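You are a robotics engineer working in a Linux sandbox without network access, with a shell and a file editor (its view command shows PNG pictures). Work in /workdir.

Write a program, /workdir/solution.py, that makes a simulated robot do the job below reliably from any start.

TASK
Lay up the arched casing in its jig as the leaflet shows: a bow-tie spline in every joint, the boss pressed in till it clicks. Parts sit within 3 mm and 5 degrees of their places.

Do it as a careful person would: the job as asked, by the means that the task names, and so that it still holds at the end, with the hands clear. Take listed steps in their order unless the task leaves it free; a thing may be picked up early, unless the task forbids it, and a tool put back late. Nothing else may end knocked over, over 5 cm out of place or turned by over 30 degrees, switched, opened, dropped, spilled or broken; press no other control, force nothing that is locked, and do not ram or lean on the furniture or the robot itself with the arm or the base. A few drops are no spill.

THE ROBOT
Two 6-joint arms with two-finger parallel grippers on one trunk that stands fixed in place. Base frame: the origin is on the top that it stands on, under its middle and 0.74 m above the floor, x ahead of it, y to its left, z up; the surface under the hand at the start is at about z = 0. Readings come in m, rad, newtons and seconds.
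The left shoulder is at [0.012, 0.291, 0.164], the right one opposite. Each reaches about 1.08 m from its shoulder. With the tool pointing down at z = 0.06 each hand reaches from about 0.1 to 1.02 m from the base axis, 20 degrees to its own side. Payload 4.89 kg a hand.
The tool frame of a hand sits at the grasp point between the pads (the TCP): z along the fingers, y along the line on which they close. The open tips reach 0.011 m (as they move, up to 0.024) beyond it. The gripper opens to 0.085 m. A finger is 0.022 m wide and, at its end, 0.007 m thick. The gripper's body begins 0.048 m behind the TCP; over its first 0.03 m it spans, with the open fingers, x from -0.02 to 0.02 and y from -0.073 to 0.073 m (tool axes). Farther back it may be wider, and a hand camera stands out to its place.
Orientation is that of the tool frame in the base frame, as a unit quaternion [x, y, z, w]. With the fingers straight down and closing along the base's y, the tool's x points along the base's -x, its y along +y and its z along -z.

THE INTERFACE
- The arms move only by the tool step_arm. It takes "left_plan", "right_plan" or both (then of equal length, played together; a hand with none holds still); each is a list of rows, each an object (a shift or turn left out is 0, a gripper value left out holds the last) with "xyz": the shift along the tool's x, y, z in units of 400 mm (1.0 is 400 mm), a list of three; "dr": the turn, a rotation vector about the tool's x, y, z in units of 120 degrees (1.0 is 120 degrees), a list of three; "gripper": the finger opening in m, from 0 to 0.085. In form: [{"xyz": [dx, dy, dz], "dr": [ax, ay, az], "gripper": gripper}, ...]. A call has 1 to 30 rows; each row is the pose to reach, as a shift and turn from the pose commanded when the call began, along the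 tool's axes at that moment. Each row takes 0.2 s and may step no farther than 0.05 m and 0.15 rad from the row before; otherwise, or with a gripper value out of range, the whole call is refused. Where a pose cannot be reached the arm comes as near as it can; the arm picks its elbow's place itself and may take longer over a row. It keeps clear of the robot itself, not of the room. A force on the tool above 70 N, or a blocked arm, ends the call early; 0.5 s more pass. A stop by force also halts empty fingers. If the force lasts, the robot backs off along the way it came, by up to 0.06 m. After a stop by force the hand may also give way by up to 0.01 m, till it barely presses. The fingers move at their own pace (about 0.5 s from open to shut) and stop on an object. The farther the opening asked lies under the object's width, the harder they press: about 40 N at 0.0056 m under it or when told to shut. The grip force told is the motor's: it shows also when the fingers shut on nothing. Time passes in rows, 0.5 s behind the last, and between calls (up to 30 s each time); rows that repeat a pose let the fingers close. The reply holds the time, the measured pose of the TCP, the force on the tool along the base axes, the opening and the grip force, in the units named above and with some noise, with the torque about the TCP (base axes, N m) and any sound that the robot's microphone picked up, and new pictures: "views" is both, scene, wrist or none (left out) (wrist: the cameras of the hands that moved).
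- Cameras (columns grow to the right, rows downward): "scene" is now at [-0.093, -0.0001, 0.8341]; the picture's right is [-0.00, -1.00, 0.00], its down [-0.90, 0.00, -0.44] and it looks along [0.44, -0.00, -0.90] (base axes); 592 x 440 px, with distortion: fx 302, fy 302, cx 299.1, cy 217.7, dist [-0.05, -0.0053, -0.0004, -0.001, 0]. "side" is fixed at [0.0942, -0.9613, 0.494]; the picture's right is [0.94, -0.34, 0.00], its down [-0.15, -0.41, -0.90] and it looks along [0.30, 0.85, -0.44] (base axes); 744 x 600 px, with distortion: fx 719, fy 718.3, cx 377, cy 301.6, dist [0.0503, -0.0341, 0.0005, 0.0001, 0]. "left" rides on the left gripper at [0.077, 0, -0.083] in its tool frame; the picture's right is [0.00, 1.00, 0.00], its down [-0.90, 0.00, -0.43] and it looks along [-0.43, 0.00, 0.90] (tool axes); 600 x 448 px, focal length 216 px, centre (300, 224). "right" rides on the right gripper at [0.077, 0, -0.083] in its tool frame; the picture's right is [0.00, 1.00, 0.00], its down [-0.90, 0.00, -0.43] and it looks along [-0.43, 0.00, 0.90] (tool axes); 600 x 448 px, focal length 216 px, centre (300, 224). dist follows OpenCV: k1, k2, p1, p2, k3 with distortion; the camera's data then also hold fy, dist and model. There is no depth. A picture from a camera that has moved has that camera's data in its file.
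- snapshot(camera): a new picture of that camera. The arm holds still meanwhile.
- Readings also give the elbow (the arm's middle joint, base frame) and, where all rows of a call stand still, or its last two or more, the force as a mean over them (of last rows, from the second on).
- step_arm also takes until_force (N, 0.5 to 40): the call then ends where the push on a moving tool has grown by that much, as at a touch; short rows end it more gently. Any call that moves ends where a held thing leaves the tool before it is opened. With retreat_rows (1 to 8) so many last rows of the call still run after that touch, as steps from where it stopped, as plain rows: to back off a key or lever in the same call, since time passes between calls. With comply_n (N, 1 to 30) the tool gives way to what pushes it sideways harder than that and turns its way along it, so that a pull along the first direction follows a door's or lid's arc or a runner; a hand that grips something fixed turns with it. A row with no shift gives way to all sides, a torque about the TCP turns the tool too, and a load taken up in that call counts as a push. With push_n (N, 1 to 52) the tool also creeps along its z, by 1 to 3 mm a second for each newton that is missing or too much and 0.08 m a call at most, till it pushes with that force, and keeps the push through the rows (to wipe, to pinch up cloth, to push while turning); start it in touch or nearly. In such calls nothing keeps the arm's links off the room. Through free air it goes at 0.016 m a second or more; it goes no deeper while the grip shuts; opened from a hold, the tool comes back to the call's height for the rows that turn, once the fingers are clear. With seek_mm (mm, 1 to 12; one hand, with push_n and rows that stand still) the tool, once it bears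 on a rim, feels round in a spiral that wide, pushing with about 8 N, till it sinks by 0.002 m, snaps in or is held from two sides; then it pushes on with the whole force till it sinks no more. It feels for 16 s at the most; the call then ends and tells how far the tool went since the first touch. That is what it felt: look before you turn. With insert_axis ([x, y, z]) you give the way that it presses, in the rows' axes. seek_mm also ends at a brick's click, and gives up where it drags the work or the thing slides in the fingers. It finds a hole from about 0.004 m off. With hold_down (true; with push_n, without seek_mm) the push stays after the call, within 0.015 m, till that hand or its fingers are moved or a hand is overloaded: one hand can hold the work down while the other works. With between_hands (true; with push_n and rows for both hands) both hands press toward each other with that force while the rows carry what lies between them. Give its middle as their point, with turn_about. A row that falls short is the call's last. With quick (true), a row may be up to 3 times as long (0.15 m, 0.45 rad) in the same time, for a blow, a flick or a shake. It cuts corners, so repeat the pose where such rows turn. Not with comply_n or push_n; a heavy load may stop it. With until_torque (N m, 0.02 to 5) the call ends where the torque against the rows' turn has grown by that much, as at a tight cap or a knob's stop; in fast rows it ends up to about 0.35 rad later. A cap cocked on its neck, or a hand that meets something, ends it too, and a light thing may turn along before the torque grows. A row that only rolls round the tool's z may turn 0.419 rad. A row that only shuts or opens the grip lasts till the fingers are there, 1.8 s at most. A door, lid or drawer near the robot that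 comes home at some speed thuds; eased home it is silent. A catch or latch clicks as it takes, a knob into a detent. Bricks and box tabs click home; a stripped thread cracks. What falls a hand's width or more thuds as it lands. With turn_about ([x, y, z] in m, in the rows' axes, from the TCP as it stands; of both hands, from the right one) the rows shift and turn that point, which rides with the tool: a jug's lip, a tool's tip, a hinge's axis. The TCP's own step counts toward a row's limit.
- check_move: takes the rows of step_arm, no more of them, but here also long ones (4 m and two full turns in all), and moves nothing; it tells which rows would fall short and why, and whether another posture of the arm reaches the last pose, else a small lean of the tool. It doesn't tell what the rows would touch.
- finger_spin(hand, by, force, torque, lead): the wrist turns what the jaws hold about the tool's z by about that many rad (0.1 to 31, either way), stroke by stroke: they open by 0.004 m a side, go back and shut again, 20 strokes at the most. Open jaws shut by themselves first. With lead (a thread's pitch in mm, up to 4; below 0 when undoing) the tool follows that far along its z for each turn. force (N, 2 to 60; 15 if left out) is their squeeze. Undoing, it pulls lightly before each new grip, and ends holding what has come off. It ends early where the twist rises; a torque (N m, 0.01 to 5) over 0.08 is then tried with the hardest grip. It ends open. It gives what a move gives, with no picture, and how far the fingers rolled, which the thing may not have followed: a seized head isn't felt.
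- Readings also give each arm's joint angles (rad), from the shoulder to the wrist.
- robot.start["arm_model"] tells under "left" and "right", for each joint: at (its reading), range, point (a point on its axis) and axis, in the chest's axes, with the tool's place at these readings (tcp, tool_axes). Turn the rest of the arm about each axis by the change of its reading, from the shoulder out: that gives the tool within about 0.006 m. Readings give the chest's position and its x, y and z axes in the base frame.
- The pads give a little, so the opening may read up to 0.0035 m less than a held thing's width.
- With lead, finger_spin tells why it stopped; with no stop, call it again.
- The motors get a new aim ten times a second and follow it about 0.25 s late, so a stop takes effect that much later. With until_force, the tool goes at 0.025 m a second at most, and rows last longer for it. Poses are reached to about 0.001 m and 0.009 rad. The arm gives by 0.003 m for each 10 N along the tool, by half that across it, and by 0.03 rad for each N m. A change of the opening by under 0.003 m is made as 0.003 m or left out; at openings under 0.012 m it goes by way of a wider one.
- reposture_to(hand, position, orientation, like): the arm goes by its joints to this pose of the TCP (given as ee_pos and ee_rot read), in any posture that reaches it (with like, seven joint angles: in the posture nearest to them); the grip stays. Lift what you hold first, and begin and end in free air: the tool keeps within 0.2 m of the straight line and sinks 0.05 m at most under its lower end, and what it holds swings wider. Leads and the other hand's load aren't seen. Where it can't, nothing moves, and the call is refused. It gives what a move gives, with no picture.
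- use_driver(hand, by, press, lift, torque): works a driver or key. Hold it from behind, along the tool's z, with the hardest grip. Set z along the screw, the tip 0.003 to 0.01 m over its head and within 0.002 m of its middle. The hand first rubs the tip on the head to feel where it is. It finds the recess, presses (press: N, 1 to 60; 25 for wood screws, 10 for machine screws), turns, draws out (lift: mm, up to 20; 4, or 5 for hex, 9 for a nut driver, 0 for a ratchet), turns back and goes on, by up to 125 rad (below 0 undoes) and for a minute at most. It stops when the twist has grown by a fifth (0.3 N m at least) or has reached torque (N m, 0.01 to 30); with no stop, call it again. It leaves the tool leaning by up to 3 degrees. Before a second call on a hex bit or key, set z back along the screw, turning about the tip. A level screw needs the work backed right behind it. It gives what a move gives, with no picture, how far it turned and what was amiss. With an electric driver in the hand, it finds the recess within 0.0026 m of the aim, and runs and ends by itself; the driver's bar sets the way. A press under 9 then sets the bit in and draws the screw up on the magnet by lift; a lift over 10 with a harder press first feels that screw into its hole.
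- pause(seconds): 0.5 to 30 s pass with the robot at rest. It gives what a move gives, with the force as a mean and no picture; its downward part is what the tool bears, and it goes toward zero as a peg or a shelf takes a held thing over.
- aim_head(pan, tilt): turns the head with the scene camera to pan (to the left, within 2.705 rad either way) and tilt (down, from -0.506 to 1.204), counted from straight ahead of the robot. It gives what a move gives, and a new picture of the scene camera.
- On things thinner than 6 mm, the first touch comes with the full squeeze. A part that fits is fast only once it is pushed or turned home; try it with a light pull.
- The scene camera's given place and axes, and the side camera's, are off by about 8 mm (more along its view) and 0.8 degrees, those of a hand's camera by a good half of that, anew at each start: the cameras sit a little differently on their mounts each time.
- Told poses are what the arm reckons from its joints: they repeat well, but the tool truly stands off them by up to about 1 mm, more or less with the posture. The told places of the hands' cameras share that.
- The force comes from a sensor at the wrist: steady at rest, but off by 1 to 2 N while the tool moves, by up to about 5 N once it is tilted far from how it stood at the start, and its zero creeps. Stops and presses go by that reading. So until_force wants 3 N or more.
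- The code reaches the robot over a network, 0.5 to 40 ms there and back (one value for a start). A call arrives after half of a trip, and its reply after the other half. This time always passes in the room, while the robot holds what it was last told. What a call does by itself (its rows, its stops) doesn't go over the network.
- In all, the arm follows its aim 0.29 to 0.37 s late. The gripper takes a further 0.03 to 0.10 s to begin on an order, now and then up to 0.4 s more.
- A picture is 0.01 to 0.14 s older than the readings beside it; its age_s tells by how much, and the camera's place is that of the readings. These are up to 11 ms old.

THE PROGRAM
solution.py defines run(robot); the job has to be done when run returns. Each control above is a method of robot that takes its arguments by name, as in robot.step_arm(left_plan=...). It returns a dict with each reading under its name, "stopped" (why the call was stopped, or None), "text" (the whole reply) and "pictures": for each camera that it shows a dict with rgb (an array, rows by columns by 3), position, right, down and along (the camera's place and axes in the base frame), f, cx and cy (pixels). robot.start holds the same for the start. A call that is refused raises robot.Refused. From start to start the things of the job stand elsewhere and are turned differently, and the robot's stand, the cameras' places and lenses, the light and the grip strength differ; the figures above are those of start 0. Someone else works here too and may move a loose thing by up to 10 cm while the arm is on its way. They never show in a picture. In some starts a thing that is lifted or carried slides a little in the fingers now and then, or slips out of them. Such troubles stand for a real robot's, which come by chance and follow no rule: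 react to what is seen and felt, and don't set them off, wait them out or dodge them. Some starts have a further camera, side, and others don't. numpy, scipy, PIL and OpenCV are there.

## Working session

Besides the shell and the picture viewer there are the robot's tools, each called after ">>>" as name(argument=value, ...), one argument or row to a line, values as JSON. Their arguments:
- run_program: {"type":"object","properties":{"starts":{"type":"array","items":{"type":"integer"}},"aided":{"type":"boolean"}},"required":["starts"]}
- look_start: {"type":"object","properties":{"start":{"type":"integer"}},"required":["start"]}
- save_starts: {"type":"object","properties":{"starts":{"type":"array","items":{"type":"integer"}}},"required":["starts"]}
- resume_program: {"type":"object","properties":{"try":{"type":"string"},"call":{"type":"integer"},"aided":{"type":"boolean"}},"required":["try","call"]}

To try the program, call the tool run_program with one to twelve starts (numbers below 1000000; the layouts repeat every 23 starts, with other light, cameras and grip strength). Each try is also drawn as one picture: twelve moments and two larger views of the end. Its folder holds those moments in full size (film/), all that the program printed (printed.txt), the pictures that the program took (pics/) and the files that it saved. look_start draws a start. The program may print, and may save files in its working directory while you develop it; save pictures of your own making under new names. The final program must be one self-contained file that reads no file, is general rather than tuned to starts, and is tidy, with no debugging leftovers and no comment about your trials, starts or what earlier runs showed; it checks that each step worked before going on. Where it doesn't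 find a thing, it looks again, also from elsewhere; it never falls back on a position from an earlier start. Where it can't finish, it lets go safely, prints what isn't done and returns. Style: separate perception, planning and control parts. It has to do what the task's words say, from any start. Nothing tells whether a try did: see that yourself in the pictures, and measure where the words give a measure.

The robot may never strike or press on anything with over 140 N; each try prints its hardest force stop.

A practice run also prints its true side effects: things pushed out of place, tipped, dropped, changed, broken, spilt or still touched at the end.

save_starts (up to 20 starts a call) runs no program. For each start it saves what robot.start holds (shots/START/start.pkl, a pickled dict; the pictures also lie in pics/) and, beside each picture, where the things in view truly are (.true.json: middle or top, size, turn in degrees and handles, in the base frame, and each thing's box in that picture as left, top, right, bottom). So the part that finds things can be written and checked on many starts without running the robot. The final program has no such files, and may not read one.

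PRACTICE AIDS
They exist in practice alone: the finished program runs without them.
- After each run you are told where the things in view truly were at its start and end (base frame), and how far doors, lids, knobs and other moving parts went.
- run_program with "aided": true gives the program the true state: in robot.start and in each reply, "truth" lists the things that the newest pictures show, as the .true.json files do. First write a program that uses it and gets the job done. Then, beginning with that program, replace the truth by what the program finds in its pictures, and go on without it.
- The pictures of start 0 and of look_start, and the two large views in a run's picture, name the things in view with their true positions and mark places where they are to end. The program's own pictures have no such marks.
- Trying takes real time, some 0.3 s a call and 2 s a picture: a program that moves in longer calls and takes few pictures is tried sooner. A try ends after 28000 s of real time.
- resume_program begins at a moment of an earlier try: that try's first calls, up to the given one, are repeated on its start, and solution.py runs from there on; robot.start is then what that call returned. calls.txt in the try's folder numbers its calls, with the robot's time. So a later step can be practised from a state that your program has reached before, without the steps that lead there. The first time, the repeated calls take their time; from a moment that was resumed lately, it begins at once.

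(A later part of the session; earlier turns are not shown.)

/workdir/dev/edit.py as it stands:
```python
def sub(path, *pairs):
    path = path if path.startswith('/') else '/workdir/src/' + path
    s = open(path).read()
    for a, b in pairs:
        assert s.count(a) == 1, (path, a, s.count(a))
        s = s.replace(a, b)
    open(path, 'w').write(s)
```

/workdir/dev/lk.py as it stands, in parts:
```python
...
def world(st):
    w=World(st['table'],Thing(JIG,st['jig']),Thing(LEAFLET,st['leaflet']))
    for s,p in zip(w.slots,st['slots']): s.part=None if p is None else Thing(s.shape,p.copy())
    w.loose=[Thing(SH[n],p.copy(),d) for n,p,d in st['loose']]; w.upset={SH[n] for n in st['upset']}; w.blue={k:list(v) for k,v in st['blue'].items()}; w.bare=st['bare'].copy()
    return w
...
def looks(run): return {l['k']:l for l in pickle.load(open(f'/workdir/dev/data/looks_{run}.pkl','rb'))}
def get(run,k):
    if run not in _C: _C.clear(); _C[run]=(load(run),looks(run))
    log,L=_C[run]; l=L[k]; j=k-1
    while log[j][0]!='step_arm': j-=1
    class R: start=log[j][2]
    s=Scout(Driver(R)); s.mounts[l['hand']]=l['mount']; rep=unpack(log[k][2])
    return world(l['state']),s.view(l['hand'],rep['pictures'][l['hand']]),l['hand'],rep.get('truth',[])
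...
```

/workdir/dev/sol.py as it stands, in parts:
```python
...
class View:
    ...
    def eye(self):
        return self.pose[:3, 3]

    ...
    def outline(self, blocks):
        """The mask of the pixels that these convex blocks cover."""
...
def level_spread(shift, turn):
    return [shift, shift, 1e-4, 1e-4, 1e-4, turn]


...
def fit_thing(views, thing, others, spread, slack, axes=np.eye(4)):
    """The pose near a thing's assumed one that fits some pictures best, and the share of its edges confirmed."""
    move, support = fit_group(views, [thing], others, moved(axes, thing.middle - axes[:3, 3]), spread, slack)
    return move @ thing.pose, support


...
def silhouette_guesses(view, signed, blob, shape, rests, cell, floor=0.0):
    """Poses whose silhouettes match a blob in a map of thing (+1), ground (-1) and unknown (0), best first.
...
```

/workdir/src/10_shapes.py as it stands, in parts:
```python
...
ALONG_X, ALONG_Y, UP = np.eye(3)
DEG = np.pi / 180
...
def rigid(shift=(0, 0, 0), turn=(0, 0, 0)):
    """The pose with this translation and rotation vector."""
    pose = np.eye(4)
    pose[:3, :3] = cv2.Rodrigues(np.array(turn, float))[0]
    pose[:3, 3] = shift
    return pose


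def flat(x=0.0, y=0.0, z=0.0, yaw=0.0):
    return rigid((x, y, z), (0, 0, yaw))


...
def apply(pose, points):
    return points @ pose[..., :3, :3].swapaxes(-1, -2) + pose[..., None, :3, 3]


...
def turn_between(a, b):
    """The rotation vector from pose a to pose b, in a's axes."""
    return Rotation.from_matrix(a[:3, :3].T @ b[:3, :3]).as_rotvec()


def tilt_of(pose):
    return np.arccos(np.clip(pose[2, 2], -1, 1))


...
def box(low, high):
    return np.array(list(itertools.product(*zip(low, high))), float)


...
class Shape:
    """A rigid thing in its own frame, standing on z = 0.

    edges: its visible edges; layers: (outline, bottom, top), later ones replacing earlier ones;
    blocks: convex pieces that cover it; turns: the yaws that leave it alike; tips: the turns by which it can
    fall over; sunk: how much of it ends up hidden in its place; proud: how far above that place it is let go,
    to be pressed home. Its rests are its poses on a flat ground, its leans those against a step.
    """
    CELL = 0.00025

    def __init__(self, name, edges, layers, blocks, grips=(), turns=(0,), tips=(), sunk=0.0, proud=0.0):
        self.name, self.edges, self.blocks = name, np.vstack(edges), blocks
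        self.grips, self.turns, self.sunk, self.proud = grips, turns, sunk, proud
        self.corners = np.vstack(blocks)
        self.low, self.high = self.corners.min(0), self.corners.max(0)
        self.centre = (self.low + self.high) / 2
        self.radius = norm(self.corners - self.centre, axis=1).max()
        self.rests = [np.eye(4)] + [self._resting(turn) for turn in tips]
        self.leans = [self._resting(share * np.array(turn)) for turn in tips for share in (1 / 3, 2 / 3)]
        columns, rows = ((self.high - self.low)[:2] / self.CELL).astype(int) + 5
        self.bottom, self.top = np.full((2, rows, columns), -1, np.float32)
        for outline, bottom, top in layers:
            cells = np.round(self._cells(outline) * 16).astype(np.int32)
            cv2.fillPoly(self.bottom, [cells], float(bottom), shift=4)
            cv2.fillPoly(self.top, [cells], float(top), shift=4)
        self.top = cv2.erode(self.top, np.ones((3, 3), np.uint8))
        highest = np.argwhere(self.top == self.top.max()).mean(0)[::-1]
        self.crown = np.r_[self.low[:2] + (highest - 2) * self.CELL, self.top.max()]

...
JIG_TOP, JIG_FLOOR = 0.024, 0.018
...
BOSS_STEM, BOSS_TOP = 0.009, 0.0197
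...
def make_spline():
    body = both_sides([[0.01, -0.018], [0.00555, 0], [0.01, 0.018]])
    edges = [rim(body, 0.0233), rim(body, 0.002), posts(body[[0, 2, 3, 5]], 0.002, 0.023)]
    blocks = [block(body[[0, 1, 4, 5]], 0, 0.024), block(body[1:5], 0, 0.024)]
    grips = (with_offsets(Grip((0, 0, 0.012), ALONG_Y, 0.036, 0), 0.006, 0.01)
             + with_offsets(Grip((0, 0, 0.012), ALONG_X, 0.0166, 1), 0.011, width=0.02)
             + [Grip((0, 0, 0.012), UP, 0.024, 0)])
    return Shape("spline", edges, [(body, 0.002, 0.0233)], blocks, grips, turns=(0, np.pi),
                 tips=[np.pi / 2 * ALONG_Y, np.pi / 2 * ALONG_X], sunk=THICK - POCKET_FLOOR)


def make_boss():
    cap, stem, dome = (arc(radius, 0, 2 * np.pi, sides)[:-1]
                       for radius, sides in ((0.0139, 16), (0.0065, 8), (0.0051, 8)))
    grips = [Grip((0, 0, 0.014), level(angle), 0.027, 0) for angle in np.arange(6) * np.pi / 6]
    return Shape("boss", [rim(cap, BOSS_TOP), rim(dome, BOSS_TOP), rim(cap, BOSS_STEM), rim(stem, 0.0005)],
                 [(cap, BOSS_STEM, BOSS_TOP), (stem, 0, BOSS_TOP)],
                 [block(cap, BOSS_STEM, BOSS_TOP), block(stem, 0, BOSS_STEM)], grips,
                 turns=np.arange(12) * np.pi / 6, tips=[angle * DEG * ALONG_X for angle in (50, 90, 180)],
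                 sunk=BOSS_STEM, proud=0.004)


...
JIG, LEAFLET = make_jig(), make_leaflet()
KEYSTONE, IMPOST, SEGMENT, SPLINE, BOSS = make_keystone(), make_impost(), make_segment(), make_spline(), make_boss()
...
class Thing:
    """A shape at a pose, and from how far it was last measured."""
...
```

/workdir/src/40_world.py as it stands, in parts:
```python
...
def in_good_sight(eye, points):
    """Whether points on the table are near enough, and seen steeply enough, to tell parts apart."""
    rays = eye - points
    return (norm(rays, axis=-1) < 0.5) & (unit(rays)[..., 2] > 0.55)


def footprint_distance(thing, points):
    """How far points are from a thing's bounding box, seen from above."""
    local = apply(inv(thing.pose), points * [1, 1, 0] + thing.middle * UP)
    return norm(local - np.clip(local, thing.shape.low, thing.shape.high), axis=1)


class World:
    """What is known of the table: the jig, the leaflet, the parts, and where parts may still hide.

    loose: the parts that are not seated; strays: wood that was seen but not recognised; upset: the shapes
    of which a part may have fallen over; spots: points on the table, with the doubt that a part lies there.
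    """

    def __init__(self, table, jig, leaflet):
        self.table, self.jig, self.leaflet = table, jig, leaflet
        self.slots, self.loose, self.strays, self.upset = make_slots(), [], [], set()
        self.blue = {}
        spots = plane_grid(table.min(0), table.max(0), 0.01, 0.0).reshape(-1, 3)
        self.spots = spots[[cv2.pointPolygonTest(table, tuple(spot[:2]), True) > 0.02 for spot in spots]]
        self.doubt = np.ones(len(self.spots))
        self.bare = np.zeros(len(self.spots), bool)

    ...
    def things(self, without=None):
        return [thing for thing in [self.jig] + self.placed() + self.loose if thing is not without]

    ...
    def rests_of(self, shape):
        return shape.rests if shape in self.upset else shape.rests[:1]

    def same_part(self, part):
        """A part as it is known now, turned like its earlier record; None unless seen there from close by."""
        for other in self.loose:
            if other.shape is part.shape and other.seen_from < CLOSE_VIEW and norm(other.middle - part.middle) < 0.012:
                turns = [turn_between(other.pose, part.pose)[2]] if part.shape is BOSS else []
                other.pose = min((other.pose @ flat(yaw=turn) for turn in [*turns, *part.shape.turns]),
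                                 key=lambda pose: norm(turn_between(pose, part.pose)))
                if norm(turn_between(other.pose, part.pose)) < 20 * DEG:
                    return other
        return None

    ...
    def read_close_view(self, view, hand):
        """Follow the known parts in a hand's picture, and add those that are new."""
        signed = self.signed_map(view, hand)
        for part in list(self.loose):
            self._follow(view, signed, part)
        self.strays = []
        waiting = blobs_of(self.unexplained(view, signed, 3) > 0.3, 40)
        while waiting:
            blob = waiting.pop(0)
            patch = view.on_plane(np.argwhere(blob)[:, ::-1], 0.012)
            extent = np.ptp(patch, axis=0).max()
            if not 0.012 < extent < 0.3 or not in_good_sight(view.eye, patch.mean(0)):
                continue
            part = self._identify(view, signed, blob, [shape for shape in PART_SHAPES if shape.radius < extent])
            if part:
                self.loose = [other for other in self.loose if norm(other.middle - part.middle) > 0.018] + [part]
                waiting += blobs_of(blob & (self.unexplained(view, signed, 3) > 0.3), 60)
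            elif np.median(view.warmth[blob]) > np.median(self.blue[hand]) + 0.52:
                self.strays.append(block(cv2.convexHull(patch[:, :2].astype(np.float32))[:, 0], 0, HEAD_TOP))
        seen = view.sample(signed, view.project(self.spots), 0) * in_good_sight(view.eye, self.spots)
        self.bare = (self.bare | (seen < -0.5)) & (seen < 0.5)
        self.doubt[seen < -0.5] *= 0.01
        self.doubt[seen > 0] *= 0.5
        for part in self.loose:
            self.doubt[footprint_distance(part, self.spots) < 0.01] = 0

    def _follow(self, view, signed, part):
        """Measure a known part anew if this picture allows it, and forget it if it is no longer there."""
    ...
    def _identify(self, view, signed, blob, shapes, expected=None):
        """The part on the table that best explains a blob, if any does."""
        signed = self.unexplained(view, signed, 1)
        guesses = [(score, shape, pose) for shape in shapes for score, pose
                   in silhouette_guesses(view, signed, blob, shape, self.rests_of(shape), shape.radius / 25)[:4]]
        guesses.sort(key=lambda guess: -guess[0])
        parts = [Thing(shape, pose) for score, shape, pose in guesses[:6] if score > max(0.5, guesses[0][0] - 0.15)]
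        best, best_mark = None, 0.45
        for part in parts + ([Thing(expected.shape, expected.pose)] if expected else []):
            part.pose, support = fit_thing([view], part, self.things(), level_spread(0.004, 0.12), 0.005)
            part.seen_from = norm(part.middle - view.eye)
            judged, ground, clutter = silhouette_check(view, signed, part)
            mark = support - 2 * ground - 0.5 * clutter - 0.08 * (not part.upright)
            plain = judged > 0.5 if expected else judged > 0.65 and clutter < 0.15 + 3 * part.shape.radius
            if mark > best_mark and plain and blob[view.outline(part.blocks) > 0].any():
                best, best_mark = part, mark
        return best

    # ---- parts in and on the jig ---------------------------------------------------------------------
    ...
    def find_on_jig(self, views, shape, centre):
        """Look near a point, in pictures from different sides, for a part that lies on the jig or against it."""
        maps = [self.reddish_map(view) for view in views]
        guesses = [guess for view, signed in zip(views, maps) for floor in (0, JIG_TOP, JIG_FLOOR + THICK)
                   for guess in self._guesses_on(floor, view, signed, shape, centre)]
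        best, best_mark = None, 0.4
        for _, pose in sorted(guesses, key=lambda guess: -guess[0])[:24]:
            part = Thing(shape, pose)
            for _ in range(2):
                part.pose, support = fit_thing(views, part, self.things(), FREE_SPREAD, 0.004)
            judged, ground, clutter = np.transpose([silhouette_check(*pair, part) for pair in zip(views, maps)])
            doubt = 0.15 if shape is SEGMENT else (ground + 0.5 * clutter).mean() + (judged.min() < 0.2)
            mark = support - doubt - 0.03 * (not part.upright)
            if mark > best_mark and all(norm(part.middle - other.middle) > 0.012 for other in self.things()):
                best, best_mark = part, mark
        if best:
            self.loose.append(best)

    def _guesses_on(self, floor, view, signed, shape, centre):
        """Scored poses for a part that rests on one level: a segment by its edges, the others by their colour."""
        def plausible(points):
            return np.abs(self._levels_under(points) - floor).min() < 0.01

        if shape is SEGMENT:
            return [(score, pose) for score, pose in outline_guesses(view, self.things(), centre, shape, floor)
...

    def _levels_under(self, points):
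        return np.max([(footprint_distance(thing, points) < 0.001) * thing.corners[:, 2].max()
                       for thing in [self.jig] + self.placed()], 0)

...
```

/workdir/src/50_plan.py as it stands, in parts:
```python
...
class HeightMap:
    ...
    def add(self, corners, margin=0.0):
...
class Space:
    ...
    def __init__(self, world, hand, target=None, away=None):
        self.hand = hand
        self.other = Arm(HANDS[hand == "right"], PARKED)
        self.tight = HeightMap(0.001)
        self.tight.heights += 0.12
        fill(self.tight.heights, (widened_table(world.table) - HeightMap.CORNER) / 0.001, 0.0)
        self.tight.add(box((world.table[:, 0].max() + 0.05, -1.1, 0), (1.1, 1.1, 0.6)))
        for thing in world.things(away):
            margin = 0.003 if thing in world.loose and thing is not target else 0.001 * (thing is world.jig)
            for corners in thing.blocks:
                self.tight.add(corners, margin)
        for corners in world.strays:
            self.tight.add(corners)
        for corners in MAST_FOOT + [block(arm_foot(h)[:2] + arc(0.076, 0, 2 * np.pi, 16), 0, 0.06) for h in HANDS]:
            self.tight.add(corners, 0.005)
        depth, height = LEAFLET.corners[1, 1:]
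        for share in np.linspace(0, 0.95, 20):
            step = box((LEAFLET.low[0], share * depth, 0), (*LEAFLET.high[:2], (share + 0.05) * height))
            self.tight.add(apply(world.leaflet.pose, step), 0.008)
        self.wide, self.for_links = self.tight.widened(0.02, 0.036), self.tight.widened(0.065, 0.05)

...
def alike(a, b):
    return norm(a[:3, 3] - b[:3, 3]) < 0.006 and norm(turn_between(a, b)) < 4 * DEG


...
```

View /workdir/view/a.png

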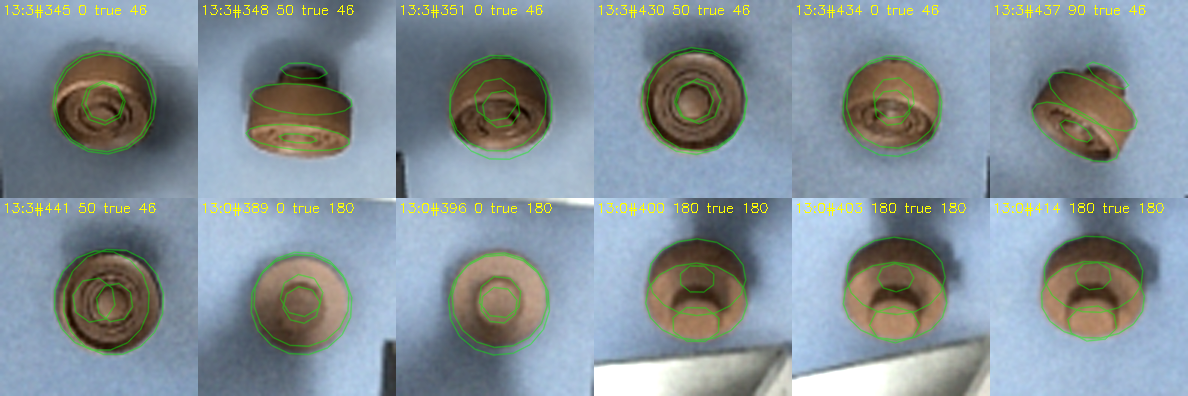

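```bash
cd /workdir/dev; python - <<'E'
from edit import sub
sub('10_shapes.py',
('''    blocks: convex pieces that cover it; turns: the yaws that leave it alike; tips: the turns by which it can
    fall over; sunk: how much of it ends up hidden in its place; proud: how far above that place it is let go,
    to be pressed home. Its rests are its poses on a flat ground, its leans those against a step.
''','''    blocks: convex pieces that cover it; turns: the yaws that leave it alike; twins: other turns about its
    centre that do; tips: the turns by which it can fall over; sunk: how much of it ends up hidden in its place;
    proud: how far above that place it is let go, to be pressed home.
    Its rests are its poses on a flat ground, its leans those against a step.
'''),
('turns=(0,), tips=(), sunk','turns=(0,), twins=(), tips=(), sunk'),
('''        self.rests = [np.eye(4)] +''','''        self.twins = [rigid(self.centre, turn) @ rigid(-self.centre) for turn in [*np.outer(turns, UP), *twins]]
        self.rests = [np.eye(4)] +'''),
('''turns=(0, np.pi),
                 tips=[np.pi / 2 * ALONG_Y, np.pi / 2 * ALONG_X], sunk''','''turns=(0, np.pi),
                 twins=np.pi * np.eye(3)[:2], tips=np.pi / 2 * np.eye(3)[:2], sunk'''),
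('''                 turns=np.arange(12) * np.pi / 6, tips=[angle * DEG * ALONG_X for angle in (50, 90, 180)],
                 sunk=BOSS_STEM, proud=0.004)
''','''                 turns=np.arange(12) * np.pi / 6, twins=np.outer(np.arange(0, 360, 2) * DEG, UP),
                 tips=np.outer([46, 90, 180], DEG * ALONG_X), sunk=BOSS_STEM, proud=0.004)
'''))
sub('40_world.py',
('''                turns = [turn_between(other.pose, part.pose)[2]] if part.shape is BOSS else []
                other.pose = min((other.pose @ flat(yaw=turn) for turn in [*turns, *part.shape.turns]),
''','''                other.pose = min((other.pose @ twin for twin in part.shape.twins),
'''),
('''    of which a part may have fallen over; spots: points on the table, with the doubt that a part lies there.
''','''    of which a part may have fallen over; spots: points on the table, with the doubt that a part lies there;
    earlier: the last few views from the hands.
'''),
('''        self.blue = {}
''','''        self.blue, self.earlier = {}, []
'''),
('''        for part in self.loose:
            self.doubt[footprint_distance(part, self.spots) < 0.01] = 0
''','''        for part in self.loose:
            self.doubt[footprint_distance(part, self.spots) < 0.01] = 0
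        self.earlier = self.earlier[-2:] + [view]
'''),
('''        guesses = [(score, shape, pose) for shape in shapes for score, pose
                   in silhouette_guesses(view, signed, blob, shape, self.rests_of(shape), shape.radius / 25)[:4]]
        guesses.sort(key=lambda guess: -guess[0])
        parts = [Thing(shape, pose) for score, shape, pose in guesses[:6] if score > max(0.5, guesses[0][0] - 0.15)]
        best, best_mark = None, 0.45
''','''        guesses = [(score, shape, pose) for shape in shapes for rest in self.rests_of(shape)
                   for score, pose in silhouette_guesses(view, signed, blob, shape, [rest], shape.radius / 25)[:4]]
        least = max([0.5] + [score - 0.15 for score, _, _ in guesses])
        parts = [Thing(shape, pose) for score, shape, pose in guesses if score > least]
        found = []
'''),
('''            if mark > best_mark and plain and blob[view.outline(part.blocks) > 0].any():
                best, best_mark = part, mark
        return best
''','''            if mark > 0.45 and plain and blob[view.outline(part.blocks) > 0].any():
                found.append((mark, part))
        if any(part.shape in self.upset for _, part in found):
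            found = [(mark + self._borne_out(part), part) for mark, part in found]
        return max(found, key=lambda pair: pair[0])[1] if found else None

    def _borne_out(self, part):
        """How well the earlier views agree with a part's pose: from one side, fallen poses can look alike."""
        return sum(fit_thing([view], part, self.things(), level_spread(0.001, 0.05), 0.003)[1]
                   for view in self.earlier if in_good_sight(view.eye, part.middle))
'''),
('''        def plausible(points):
            return np.abs(self._levels_under(points) - floor).min() < 0.01

''','''        def plausible(points):
            return np.abs(self._levels_under(points) - floor).min() < 0.01

'''),
('''            if mark > best_mark and all(norm(part.middle - other.middle) > 0.012 for other in self.things()):
''','''            if mark > best_mark and not self._intrudes(part):
'''),
('''    def _levels_under(''','''    def _intrudes(self, part):
        """Whether a part would take up the room of the jig, or of another part."""
        corners = part.corners
        return ((corners[footprint_distance(self.jig, corners) == 0, 2] < JIG_FLOOR - 0.005).mean() > 0.2
                if self.jig else False) or any(norm(part.middle - other.middle) < 0.012 for other in self.things())

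    def _levels_under('''))
sub('40_world.py',('''        corners = part.corners
        return ((corners[footprint_distance(self.jig, corners) == 0, 2] < JIG_FLOOR - 0.005).mean() > 0.2
                if self.jig else False) or any(norm(part.middle - other.middle) < 0.012 for other in self.things())
''','''        corners = apply(inv(self.jig.pose), part.corners)
        inside = np.minimum(corners - JIG.low, JIG.high - corners)[:, :2].min(1) > 0.004
        return ((corners[inside, 2] < JIG_FLOOR - 0.005).any()
                or any(norm(part.middle - other.middle) < 0.012 for other in self.things()))
'''))
sub('50_plan.py',
('''        for share in np.linspace(0, 0.95, 20):
            step = box((LEAFLET.low[0], share * depth, 0), (*LEAFLET.high[:2], (share + 0.05) * height))
            self.tight.add(apply(world.leaflet.pose, step), 0.008)
''','''        for low, high in itertools.pairwise(np.linspace(0, 1, 21) ** 2):
            step = box((LEAFLET.low[0], low * depth, 0), (*LEAFLET.high[:2], high * height))
            self.tight.add(apply(world.leaflet.pose, step), 0.003 + 0.01 * low)
'''))
E
python -V; cd ..; ./build.sh dev; cd dev; cat > t_upset2.py <<'E'
from lk import *
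import sys,collections
for run in sys.argv[1:]:
    n=0; bad=[]; earlier=[]
    for k in looks(run):
        w,v,h,t=get(run,k); w.earlier=earlier
        if not w.upset&{BOSS,SPLINE}: earlier=earlier[-2:]+[v]; continue
        w.loose=[p for p in w.loose if p.raised or p.shape not in w.upset or norm(p.middle-v.eye)>0.3]; old=list(w.loose)
        w.read_close_view(v,h); earlier=w.earlier
        for p in w.loose:
            if p.raised or not t or p in old or p.seen_from>0.3 or p.shape not in w.upset: continue
            tr=min(t,key=lambda x:norm(p.middle-x['centre'])); n+=tr['tilt']>10
            f=(lambda a:min(a,180-a)) if p.shape is SPLINE else (lambda a:a)
            if p.shape.name not in tr['name'] or abs(f(np.degrees(tilt_of(p.pose)))-f(tr['tilt']))>20 or norm(p.middle-tr['centre'])>0.005:
                bad.append(f"#{k} {p.shape.name} tilt{np.degrees(tilt_of(p.pose)):.0f} true {tr['name'][:5]} {tr['tilt']} d{p.seen_from:.2f} err{norm(p.middle-tr['centre'])*1000:.0f}")
    print(run,n,'tipped;',len(bad),'\n   '.join(bad),flush=True)
E
(python t_upset2.py 13:0 13:16 > /tmp/a.txt & python t_upset2.py 13:3 13:20 > /tmp/b.txt; wait); cat /tmp/a.txt /tmp/b.txt
```

```text
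Python 3.13.15
13:0 19 tipped; 1 #426 boss tilt0 true round 180 d0.21 err1
13:16 2 tipped; 0 
13:3 14 tipped; 1 #430 boss tilt0 true round 46 d0.18 err3
13:20 4 tipped; 0 
```

```bash
cd /workdir && wc -l src/*.py && cat build.sh && cat src/10_shapes.py src/20_robot.py
```

```text
   352 src/10_shapes.py
   106 src/20_robot.py
   363 src/30_vision.py
   263 src/40_world.py
   396 src/50_plan.py
    85 src/60_control.py
   452 src/70_job.py
    99 src/90_dev.py
  2116 total
#!/bin/bash
# build.sh [dev]: join the sections into solution.py (dev adds the recorder)
cd /workdir
cat src/[1-8]*.py > dev/sol.py
cp dev/sol.py solution.py
[ "$1" = dev ] && cat src/9*.py >> solution.py
exit 0
"""Lay up the arched casing in its jig: keystone, imposts, segments, splines and boss, in the leaflet's order.

The file has five parts: models of the things and of the robot, perception, planning, control, and the job.
Lengths are in metres, angles in radians, and poses are 4x4 matrices in the base frame.
"""
import functools
import itertools
import re
from collections import namedtuple

import cv2
import numpy as np
from numpy.linalg import inv, norm
from scipy.spatial.transform import Rotation

HANDS = ("right", "left")
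ALONG_X, ALONG_Y, UP = np.eye(3)
DEG = np.pi / 180


# ======================================================================================================
# Models: geometry, the things of the job, the robot
# ======================================================================================================

def rigid(shift=(0, 0, 0), turn=(0, 0, 0)):
    """The pose with this translation and rotation vector."""
    pose = np.eye(4)
    pose[:3, :3] = cv2.Rodrigues(np.array(turn, float))[0]
    pose[:3, 3] = shift
    return pose


def flat(x=0.0, y=0.0, z=0.0, yaw=0.0):
    return rigid((x, y, z), (0, 0, yaw))


def moved(pose, shift):
    pose = pose.copy()
    pose[..., :3, 3] += shift
    return pose


def apply(pose, points):
    return points @ pose[..., :3, :3].swapaxes(-1, -2) + pose[..., None, :3, 3]


def unit(vectors):
    return vectors / np.maximum(norm(vectors, axis=-1, keepdims=True), 1e-12)


def turn_between(a, b):
    """The rotation vector from pose a to pose b, in a's axes."""
    return Rotation.from_matrix(a[:3, :3].T @ b[:3, :3]).as_rotvec()


def tilt_of(pose):
    return np.arccos(np.clip(pose[2, 2], -1, 1))


def blend(a, b, share):
    return moved(a, share * (b[:3, 3] - a[:3, 3])) @ rigid(turn=share * turn_between(a, b))


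def arc(radius, start, end, pieces):
    angles = np.linspace(start, end, pieces + 1)
    return radius * np.c_[np.cos(angles), np.sin(angles)]


def mirrored(outline):
    return (np.asarray(outline) * [-1, 1])[::-1]


def both_sides(half):
    return np.vstack([half, mirrored(half)])


def widened(outline, by):
    """A counter-clockwise outline with its sides moved outward."""
    sides = unit(np.roll(outline, -1, 0) - outline)
    after = np.c_[sides[:, 1], -sides[:, 0]]
    before = np.roll(after, 1, 0)
    return outline + by * (after + before) / (1 + (after * before).sum(1))[:, None]


def at_height(outline, z):
    return np.c_[outline, np.full(len(outline), z)]


def rim(outline, z, closed=True):
    corners = at_height(outline, z)
    edges = np.stack([corners, np.roll(corners, -1, 0)], 1)
    return edges if closed else edges[:-1]


def posts(corners, low, high):
    return np.stack([at_height(corners, low), at_height(corners, high)], 1)


def block(outline, low, high):
    return np.vstack([at_height(outline, low), at_height(outline, high)])


def box(low, high):
    return np.array(list(itertools.product(*zip(low, high))), float)


def fill(image, points, value):
    """Paint the convex hull of some pixel coordinates."""
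    hull = cv2.convexHull(np.clip(points, -5000, 5000).astype(np.float32))
    cv2.fillConvexPoly(image, np.round(hull * 16).astype(np.int32), value, shift=4)


def level(angle):
    return np.array([np.cos(angle), np.sin(angle), 0])


# A way to hold a part: the point between the pads, the direction in which they close, the width, how awkward it is.
Grip = namedtuple("Grip", "centre closing width cost")


def with_offsets(grip, *offsets, width=None):
    """A grip, and the more awkward ones with the pads slid sideways along their faces."""
    across = np.cross(UP, grip.closing)
    return [grip] + [Grip(grip.centre + side * by * across, grip.closing, width or grip.width, grip.cost + 4 + 2 * k)
                     for k, by in enumerate(offsets) for side in (1, -1)]


class Shape:
    """A rigid thing in its own frame, standing on z = 0.

    edges: its visible edges; layers: (outline, bottom, top), later ones replacing earlier ones;
    blocks: convex pieces that cover it; turns: the yaws that leave it alike; twins: other turns about its
    centre that do; tips: the turns by which it can fall over; sunk: how much of it ends up hidden in its place;
    proud: how far above that place it is let go, to be pressed home.
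    Its rests are its poses on a flat ground, its leans those against a step.
    """
    CELL = 0.00025

    def __init__(self, name, edges, layers, blocks, grips=(), turns=(0,), twins=(), tips=(), sunk=0.0, proud=0.0):
        self.name, self.edges, self.blocks = name, np.vstack(edges), blocks
        self.grips, self.turns, self.sunk, self.proud = grips, turns, sunk, proud
        self.corners = np.vstack(blocks)
        self.low, self.high = self.corners.min(0), self.corners.max(0)
        self.centre = (self.low + self.high) / 2
        self.radius = norm(self.corners - self.centre, axis=1).max()
        self.twins = [rigid(self.centre, turn) @ rigid(-self.centre) for turn in [*np.outer(turns, UP), *twins]]
        self.rests = [np.eye(4)] + [self._resting(turn) for turn in tips]
        self.leans = [self._resting(share * np.array(turn)) for turn in tips for share in (1 / 3, 2 / 3)]
        columns, rows = ((self.high - self.low)[:2] / self.CELL).astype(int) + 5
        self.bottom, self.top = np.full((2, rows, columns), -1, np.float32)
        for outline, bottom, top in layers:
            cells = np.round(self._cells(outline) * 16).astype(np.int32)
            cv2.fillPoly(self.bottom, [cells], float(bottom), shift=4)
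            cv2.fillPoly(self.top, [cells], float(top), shift=4)
        self.top = cv2.erode(self.top, np.ones((3, 3), np.uint8))
        highest = np.argwhere(self.top == self.top.max()).mean(0)[::-1]
        self.crown = np.r_[self.low[:2] + (highest - 2) * self.CELL, self.top.max()]

    def _cells(self, points):
        return (points[..., :2] - self.low[:2]) / self.CELL + 2

    def _resting(self, turn):
        pose = rigid(turn=turn)
        corners = apply(pose, self.corners)
        return moved(pose, -np.r_[apply(pose, self.centre[None])[0, :2], corners[:, 2].min()])

    def hides(self, points, eye):
        """Which points this shape hides from the eye, all given in its frame."""
        rays = unit(eye - points) + 1e-9
        ends = (np.stack([self.low, self.high])[:, None] - points) / rays
        enter, leave = np.maximum(ends.min(0).max(1), 0.0008), ends.max(0).min(1)
        near = np.flatnonzero(enter < leave)
        steps = enter[near, None] + (leave - enter)[near, None] * np.linspace(0, 1, 30) ** 1.5
        probes = points[near, None] + rays[near, None] * steps[..., None]
        column, row = np.moveaxis(np.round(self._cells(probes)).astype(int), -1, 0)
        inside = (probes[..., 2] < self.top[row, column] - 0.0002) & (probes[..., 2] > self.bottom[row, column] + 0.0002)
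        hidden = np.zeros(len(points), bool)
        hidden[near] = inside.any(1)
        return hidden


JIG_TOP, JIG_FLOOR = 0.024, 0.018
INNER, MIDDLE, OUTER = 0.128, 0.154, 0.180
THICK, POCKET_FLOOR, HEAD_TOP = 0.022, 0.012, 0.030
KEY_ANGLE, SEGMENT_ANGLE = 9 * DEG, 40.5 * DEG
KEY_MIDDLE, HOLE_MIDDLE = 0.1656, 0.1885
BOSS_STEM, BOSS_TOP = 0.009, 0.0197


def pocket(mouth, inward):
    """The outline of a half bow-tie that starts at mouth and runs at the angle inward."""
    along = np.array([np.cos(inward), np.sin(inward)])
    across = np.array([along[1], -along[0]])
    return mouth + np.array([[0.006, 0], [0.0105, 0.0184], [-0.0105, 0.0184], [-0.006, 0]]) @ [across, along]


def make_jig():
    plate = both_sides([[0.2095, -0.066], [0.2095, 0.2216]])
    inner, outer = INNER - 0.0005, OUTER + 0.0005
    recess = both_sides(np.vstack([
        arc(inner, np.arcsin(0.126 / inner), 0.004, 16),
        [[0.1235, 0.0005], [0.1235, -0.0485], [0.1845, -0.0485], [0.1845, 0.0005]],
        arc(outer, 0.004, np.arccos(0.029 / outer), 16), [[0.033, 0.2055]]]))
    mouth = widened(recess, 0.0006)
    return Shape("jig", [rim(plate, JIG_TOP), rim(plate, 0), rim(mouth, JIG_TOP - 0.0003), rim(recess, JIG_FLOOR + 0.0004)],
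                 [(plate, 0, JIG_TOP), (mouth, 0, JIG_FLOOR)], [block(plate, 0, JIG_TOP)])


def make_keystone():
    def side(distance):
        return np.array([distance * np.tan(KEY_ANGLE) + 0.0001, distance - KEY_MIDDLE])

    foot, neck, crown = side(0.1262), side(0.1724), side(0.2053)
    notch = pocket(side(MIDDLE * np.cos(KEY_ANGLE)), np.pi - KEY_ANGLE)
    body, head = both_sides([foot, crown]), both_sides([neck, crown])
    flank = np.vstack([foot, notch[::-1], neck])
    hole = arc(0.0077, np.pi / 8, 2 * np.pi + np.pi / 8, 8)[:-1] + [0, HOLE_MIDDLE - KEY_MIDDLE]
    edges = [rim(np.vstack([mirrored(flank), flank]), THICK, False), rim(widened(head, -0.0003), HEAD_TOP - 0.0016),
             rim(widened(head, -0.0015), HEAD_TOP), rim(hole, HEAD_TOP), rim(body, 0.0007),
             rim(notch, POCKET_FLOOR), rim(mirrored(notch), POCKET_FLOOR),
             posts(body[[0, 3]], 0.001, THICK - 0.001), posts(body[1:3], 0.001, HEAD_TOP - 0.001)]
    layers = [(body, 0, THICK), (head, 0, HEAD_TOP - 0.0016), (widened(head, -0.0015), 0, HEAD_TOP),
              (hole, 0, 0.02), (notch, 0, POCKET_FLOOR), (mirrored(notch), 0, POCKET_FLOOR)]
    grips = with_offsets(Grip((0, 0, 0.012), ALONG_Y, 0.079, 0), 0.008) + [Grip((0, 0.006, 0.012), ALONG_X, 0.058, 2)]
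    return Shape("keystone", edges, layers, [block(body, 0, THICK), block(head, 0, HEAD_TOP)], grips,
                 tips=[np.pi / 2 * level(angle * DEG) for angle in (0, 81, 180, -81)], sunk=JIG_TOP - JIG_FLOOR)


def make_impost():
    body = both_sides([[0.03, -0.024], [0.03, 0.024]])
    notch = pocket(np.array([0, 0.024]), -np.pi / 2)
    edges = [rim(np.vstack([body[:2], notch[::-1], body[2:]]), THICK), rim(widened(body, -0.0005), 0.0005),
             rim(notch, POCKET_FLOOR), posts(body, 0.001, THICK - 0.001), posts(notch, POCKET_FLOOR, THICK - 0.001)]
    grips = (with_offsets(Grip((0, 0, 0.011), ALONG_X, 0.060, 0), 0.012)
             + with_offsets(Grip((0, 0, 0.011), ALONG_Y, 0.048, 0.2), 0.016))
    return Shape("impost", edges, [(body, 0, THICK), (notch, 0, POCKET_FLOOR)], [block(body, 0, THICK)], grips,
                 tips=[np.pi / 2 * level(angle * DEG) for angle in (0, 90, 180, -90)], sunk=JIG_TOP - JIG_FLOOR)


def make_segment():
    end = (np.pi - SEGMENT_ANGLE) / 2
    outer, inner = (arc(radius, end, np.pi - end, 6) - [0, MIDDLE] for radius in (OUTER + 0.0002, INNER))
    notch = pocket((outer[0] + inner[0]) / 2, end + np.pi / 2)
    body, face = np.vstack([outer, inner[::-1]]), np.vstack([inner[0], notch[::-1], outer[0]])
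    edges = [rim(np.vstack([face, outer[1:-1], mirrored(face), inner[-2:0:-1]]), THICK), rim(body, 0.001),
             rim(notch, POCKET_FLOOR), rim(mirrored(notch), POCKET_FLOOR),
             posts(body[[0, 6, 7, 13]], 0.001, THICK - 0.001)]
    layers = [(body, 0, THICK), (notch, 0, POCKET_FLOOR), (mirrored(notch), 0, POCKET_FLOOR)]
    blocks = [block(np.vstack([outer[k:k + 2], inner[k:k + 2]]), 0, THICK) for k in range(6)]
    grips = [Grip(MIDDLE * (radial - ALONG_Y) + 0.011 * UP, radial, 0.0525, k ** 2)
             for k in range(-2, 3) for radial in [level((90 - 5 * k) * DEG)]]
    return Shape("segment", edges, layers, blocks, grips, sunk=JIG_TOP - JIG_FLOOR)


def make_spline():
    body = both_sides([[0.01, -0.018], [0.00555, 0], [0.01, 0.018]])
    edges = [rim(body, 0.0233), rim(body, 0.002), posts(body[[0, 2, 3, 5]], 0.002, 0.023)]
    blocks = [block(body[[0, 1, 4, 5]], 0, 0.024), block(body[1:5], 0, 0.024)]
    grips = (with_offsets(Grip((0, 0, 0.012), ALONG_Y, 0.036, 0), 0.006, 0.01)
             + with_offsets(Grip((0, 0, 0.012), ALONG_X, 0.0166, 1), 0.011, width=0.02)
             + [Grip((0, 0, 0.012), UP, 0.024, 0)])
    return Shape("spline", edges, [(body, 0.002, 0.0233)], blocks, grips, turns=(0, np.pi),
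                 twins=np.pi * np.eye(3)[:2], tips=np.pi / 2 * np.eye(3)[:2], sunk=THICK - POCKET_FLOOR)


def make_boss():
    cap, stem, dome = (arc(radius, 0, 2 * np.pi, sides)[:-1]
                       for radius, sides in ((0.0139, 16), (0.0065, 8), (0.0051, 8)))
    grips = [Grip((0, 0, 0.014), level(angle), 0.027, 0) for angle in np.arange(6) * np.pi / 6]
    return Shape("boss", [rim(cap, BOSS_TOP), rim(dome, BOSS_TOP), rim(cap, BOSS_STEM), rim(stem, 0.0005)],
                 [(cap, BOSS_STEM, BOSS_TOP), (stem, 0, BOSS_TOP)],
                 [block(cap, BOSS_STEM, BOSS_TOP), block(stem, 0, BOSS_STEM)], grips,
                 turns=np.arange(12) * np.pi / 6, twins=np.outer(np.arange(0, 360, 2) * DEG, UP),
                 tips=np.outer([46, 90, 180], DEG * ALONG_X), sunk=BOSS_STEM, proud=0.004)


def make_leaflet():
    corners = np.array([[x, y, z] for x in (-0.21, 0.21) for y, z in ((0, 0), (0.177, 0.265), (0.193, 0))])
    return Shape("leaflet", [corners[[[0, 1], [1, 4], [4, 3], [3, 0]]]], [], [corners])


JIG, LEAFLET = make_jig(), make_leaflet()
KEYSTONE, IMPOST, SEGMENT, SPLINE, BOSS = make_keystone(), make_impost(), make_segment(), make_spline(), make_boss()
PART_SHAPES = (SEGMENT, KEYSTONE, IMPOST, SPLINE, BOSS)


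class Thing:
    """A shape at a pose, and from how far it was last measured."""

    def __init__(self, shape, pose, seen_from=np.inf):
        self.shape, self.pose, self.seen_from = shape, pose, seen_from

    @property
    def middle(self):
        return apply(self.pose, self.shape.centre[None])[0]

    @property
    def blocks(self):
        return [apply(self.pose, corners) for corners in self.shape.blocks]

    @property
    def corners(self):
        return apply(self.pose, self.shape.corners)

    @property
    def crown(self):
        return apply(self.pose, self.shape.crown[None])[0]

    @property
    def upright(self):
        return tilt_of(self.pose) < 20 * DEG

    @property
    def raised(self):
        """Whether it lies on something else than the table."""
        return self.corners[:, 2].min() > 0.008


class Slot:
    """A place in the jig: its pose in the jig's frame, the slots it joins, and the part in it, if any."""

    def __init__(self, name, shape, pose, mates=()):
        self.name, self.shape, self.pose, self.mates, self.part = name, shape, pose, mates, None


def along_arch(by):
    """A segment's pose, in its own frame, after it has slid a short way along its recess."""
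    return flat(by, 0, 0, -by / MIDDLE)


def make_slots():
    """The places in the leaflet's order."""
    def on_arch(angle, z):
        return flat(MIDDLE * np.cos(angle), MIDDLE * np.sin(angle), z, angle - np.pi / 2)

    keystone = Slot("keystone", KEYSTONE, flat(0, KEY_MIDDLE, JIG_FLOOR))
    imposts, segments, splines = [], [], []
    for side, sign, foot in (("right", 1, 0), ("left", -1, np.pi)):
        impost = Slot(f"{side} impost", IMPOST, flat(sign * MIDDLE, -0.024, JIG_FLOOR))
        lower = Slot(f"lower {side} segment", SEGMENT, on_arch(foot + sign * 0.5 * SEGMENT_ANGLE, JIG_FLOOR), [impost])
        upper = Slot(f"upper {side} segment", SEGMENT, on_arch(foot + sign * 1.5 * SEGMENT_ANGLE, JIG_FLOOR),
                     [lower, keystone])
        chain = [impost, lower, upper, keystone]
        for k, joint in enumerate(("bottom", "middle", "top")):
            pose = on_arch(foot + sign * k * SEGMENT_ANGLE, JIG_FLOOR + POCKET_FLOOR) @ flat(yaw=np.pi / 2)
            splines.append(Slot(f"{joint} {side} spline", SPLINE, pose, chain[k:k + 2]))
        imposts.append(impost)
        segments += [lower, upper]
    boss = Slot("boss", BOSS, flat(0, HOLE_MIDDLE, JIG_FLOOR + HEAD_TOP - BOSS_STEM), [keystone])
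    return [keystone] + imposts + segments + splines + [boss]


# An arm's posture is given by six numbers that stay well-behaved when they are interpolated: the shoulder's
# pan, the TCP's reach along the arm's plane, the TCP's height, the wrist's pitch, its yaw, and the tool's roll.
# The left arm is the mirror image of the right one.
ARM_BASE = np.array([0.06, -0.42, 0.164])
UPPER_ARM, FOREARM, WRIST_OFFSET, WRIST_LINK, TOOL_LENGTH = 0.425, 0.392, 0.134, 0.1, 0.242
JOINT_LOW = np.array([-2.93, -1.6, 0.3, -1.1, 0.3, -3.0])
JOINT_HIGH = np.array([2.93, 1.9, 2.84, 4.7, 2.84, 3.0])
SIDE = {"right": np.array([1.0, 1.0, 1.0]), "left": np.array([1.0, -1.0, 1.0])}
CAMERA_IN_TOOL = np.array([[0, -0.9026, -0.4305, 0.077], [1, 0, 0, 0], [0, -0.4305, 0.9026, -0.083], [0, 0, 0, 1]])
WIDEST, PAD_HALF_WIDTH = 0.085, 0.011
MAST_FOOT = [block(arc(0.05, 0, 2 * np.pi, 12), 0, 0.045), box((-0.09, -0.027, 0), (0.065, 0.027, 0.1))]
MAST = np.vstack([box((-0.13, -0.027, 0.08), (-0.02, 0.027, 0.1)), box((-0.2, -0.027, 0.7), (-0.12, 0.027, 0.75))])


def arm_foot(hand):
    return ARM_BASE * SIDE[hand] * [1, 1, 0]


def _sided(hand, pose):
    flip = np.r_[SIDE[hand], 1]
    return pose * flip * flip[:, None]


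def posture_for(hand, tools):
    """The postures that put the tool at these poses (not numbers where there is none)."""
    tools = _sided(hand, tools)
    x, z, tcp = tools[..., :3, 0], tools[..., :3, 2], tools[..., :3, 3] - ARM_BASE
    wrist = tcp - TOOL_LENGTH * z
    with np.errstate(invalid="ignore"):
        pan = np.arctan2(wrist[..., 1], wrist[..., 0]) - np.arcsin(WRIST_OFFSET / norm(wrist[..., :2], axis=-1))
    out = np.stack([np.cos(pan), np.sin(pan), 0 * pan], -1)
    pitch = np.arctan2(-(z * out).sum(-1), -z[..., 2])
    back = np.sin(pitch)[..., None] * UP - np.cos(pitch)[..., None] * out
    yaw = np.arccos(np.clip((z * np.cross(UP, out)).sum(-1), -1, 1))
    roll = np.arctan2((x * np.cross(z, back)).sum(-1), (x * back).sum(-1))
    return np.stack([pan, (tcp * out).sum(-1), tools[..., 2, 3], pitch, yaw, roll], -1)


class Arm:
    """One arm in a batch of postures: its tool poses, its joint angles, and its links as capsules."""
    LINKS = ("base", "shoulder", "upper arm", "forearm", "wrist 1", "wrist 2", "wrist 3", "gripper",
             "camera", "knuckles", "finger 1", "finger 2")
    RADII = np.array([0.06, 0.04, 0.05, 0.038, 0.04, 0.04, 0.04, 0.04, 0.0, 0.033, 0.014, 0.014])

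    def __init__(self, hand, postures, gap=WIDEST):
        self.hand, self.gap = hand, gap
        pan, reach, height, pitch, yaw, roll = np.atleast_2d(postures).T[..., None]
        out = np.hstack([np.cos(pan), np.sin(pan), 0 * pan])
        side = np.cross(UP, out)
        forward = np.cos(pitch) * out - np.sin(pitch) * UP
        z = np.cos(yaw) * side - np.sin(yaw) * (np.sin(pitch) * out + np.cos(pitch) * UP)
        x = -np.cos(roll) * forward - np.sin(roll) * np.cross(z, forward)
        y = np.cross(z, x)
        tcp = ARM_BASE * [1, 1, 0] + reach * out + (WRIST_OFFSET + TOOL_LENGTH * np.cos(yaw)) * side + height * UP
        wrist3 = tcp - TOOL_LENGTH * z
        wrist2 = wrist3 - WRIST_LINK * forward
        ahead, above = ((wrist2 - ARM_BASE) * out).sum(1, keepdims=True), wrist2[:, 2:] - ARM_BASE[2]
        with np.errstate(invalid="ignore"):
            bend = np.arccos((ahead ** 2 + above ** 2 - UPPER_ARM ** 2 - FOREARM ** 2) / (2 * UPPER_ARM * FOREARM))
        lean = np.arctan2(ahead, above) - np.arctan2(FOREARM * np.sin(bend), UPPER_ARM + FOREARM * np.cos(bend))
        self.joints = np.hstack([pan, lean, bend, lean + bend - pitch, yaw, roll])
        self.reachable = ((self.joints > JOINT_LOW) & (self.joints < JOINT_HIGH)).all(1)
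        tools = np.tile(np.eye(4), (len(tcp), 1, 1))
        tools[:, :3] = np.stack([x, y, z, tcp], -1)
        self.tools = _sided(hand, tools)

        shoulder, upper = ARM_BASE + 0.138 * side, np.sin(lean) * out + np.cos(lean) * UP
        elbow, wrist1 = shoulder + UPPER_ARM * upper - 0.131 * side, wrist2 - 0.127 * side
        base, spread = ARM_BASE + 0 * tcp, (np.reshape(gap, (-1, 1)) / 2 + 0.008) * y
        camera, knuckles = tcp + 0.098 * x - 0.102 * z, tcp - 0.053 * z
        links = [(base - 0.1 * UP, base + 0.02 * UP), (shoulder - 0.1 * side, shoulder + 0.02 * side),
                 (shoulder, shoulder + 0.4 * upper), (elbow, wrist1), (wrist1 - 0.02 * side, wrist1 + 0.12 * side),
                 (wrist2 - 0.01 * forward, wrist2 + 0.11 * forward), (wrist3 - 0.02 * z, wrist3 + 0.06 * z),
                 (tcp - 0.15 * z, tcp - 0.095 * z), (camera - 0.01 * y, camera + 0.01 * y),
                 (knuckles - spread, knuckles + spread),
                 (tcp + spread - 0.03 * z, tcp + spread), (tcp - spread - 0.03 * z, tcp - spread)]
        self.links = np.nan_to_num(np.moveaxis(np.array(links), 2, 0) * SIDE[hand])


def tip_reach(gap):
    """How far the fingertips stand out beyond the TCP at an opening."""
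    return np.interp(gap, [0, 0.02, 0.036, 0.05, 0.06, 0.075, 0.085],
                     [0.024, 0.0242, 0.0229, 0.0211, 0.019, 0.0148, 0.0108])


def gripper_blocks(gap):
    """The gripper as eight-cornered blocks in the tool's frame: the two tapering fingers first, the camera last."""
    inside, tip = gap / 2, tip_reach(gap)
    finger = box((-PAD_HALF_WIDTH, inside, tip), (PAD_HALF_WIDTH, inside + 0.007, tip - 0.044))
    finger[1::2] = box((-0.0145, inside, tip), (0.0145, inside + 0.031, tip - 0.044))[1::2]
    knuckle = box((-0.0195, inside + 0.002, -0.09), (0.0195, inside + 0.032, tip - 0.044))
    return [corners * [1, side, 1] for corners in (finger, knuckle) for side in (1, -1)] + [
        box((-0.022, -0.045, -0.09), (0.022, 0.045, -0.046)), box((-0.038, -0.038, -0.16), (0.038, 0.038, -0.06)),
        box((0.04, -0.026, -0.125), (0.11, 0.026, -0.074))]


def robot_blocks(arm, camera):
    """Convex pieces that cover an arm as the named camera sees it."""
    blocks = [apply(arm.tools[0], corners) for corners in gripper_blocks(arm.gap)[:-1 if camera == arm.hand else None]]
    ball = unit(np.vstack([box((-1, -1, -1), (1, 1, 1)), np.eye(3), -np.eye(3)]))
    elbow = np.array([arm.links[0, 2, 1], arm.links[0, 3, 0]])
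    for ends, radius in zip([elbow, *arm.links[0]], (0.105, 0.08, 0.085, 0.07, 0.06, 0.06, 0.06, 0.055)):
        blocks.append(np.vstack([end + radius * ball for end in ends]))
    return blocks + [block(arm_foot(arm.hand)[:2] + arc(0.082, 0, 2 * np.pi, 12), 0, 0.1)]
```

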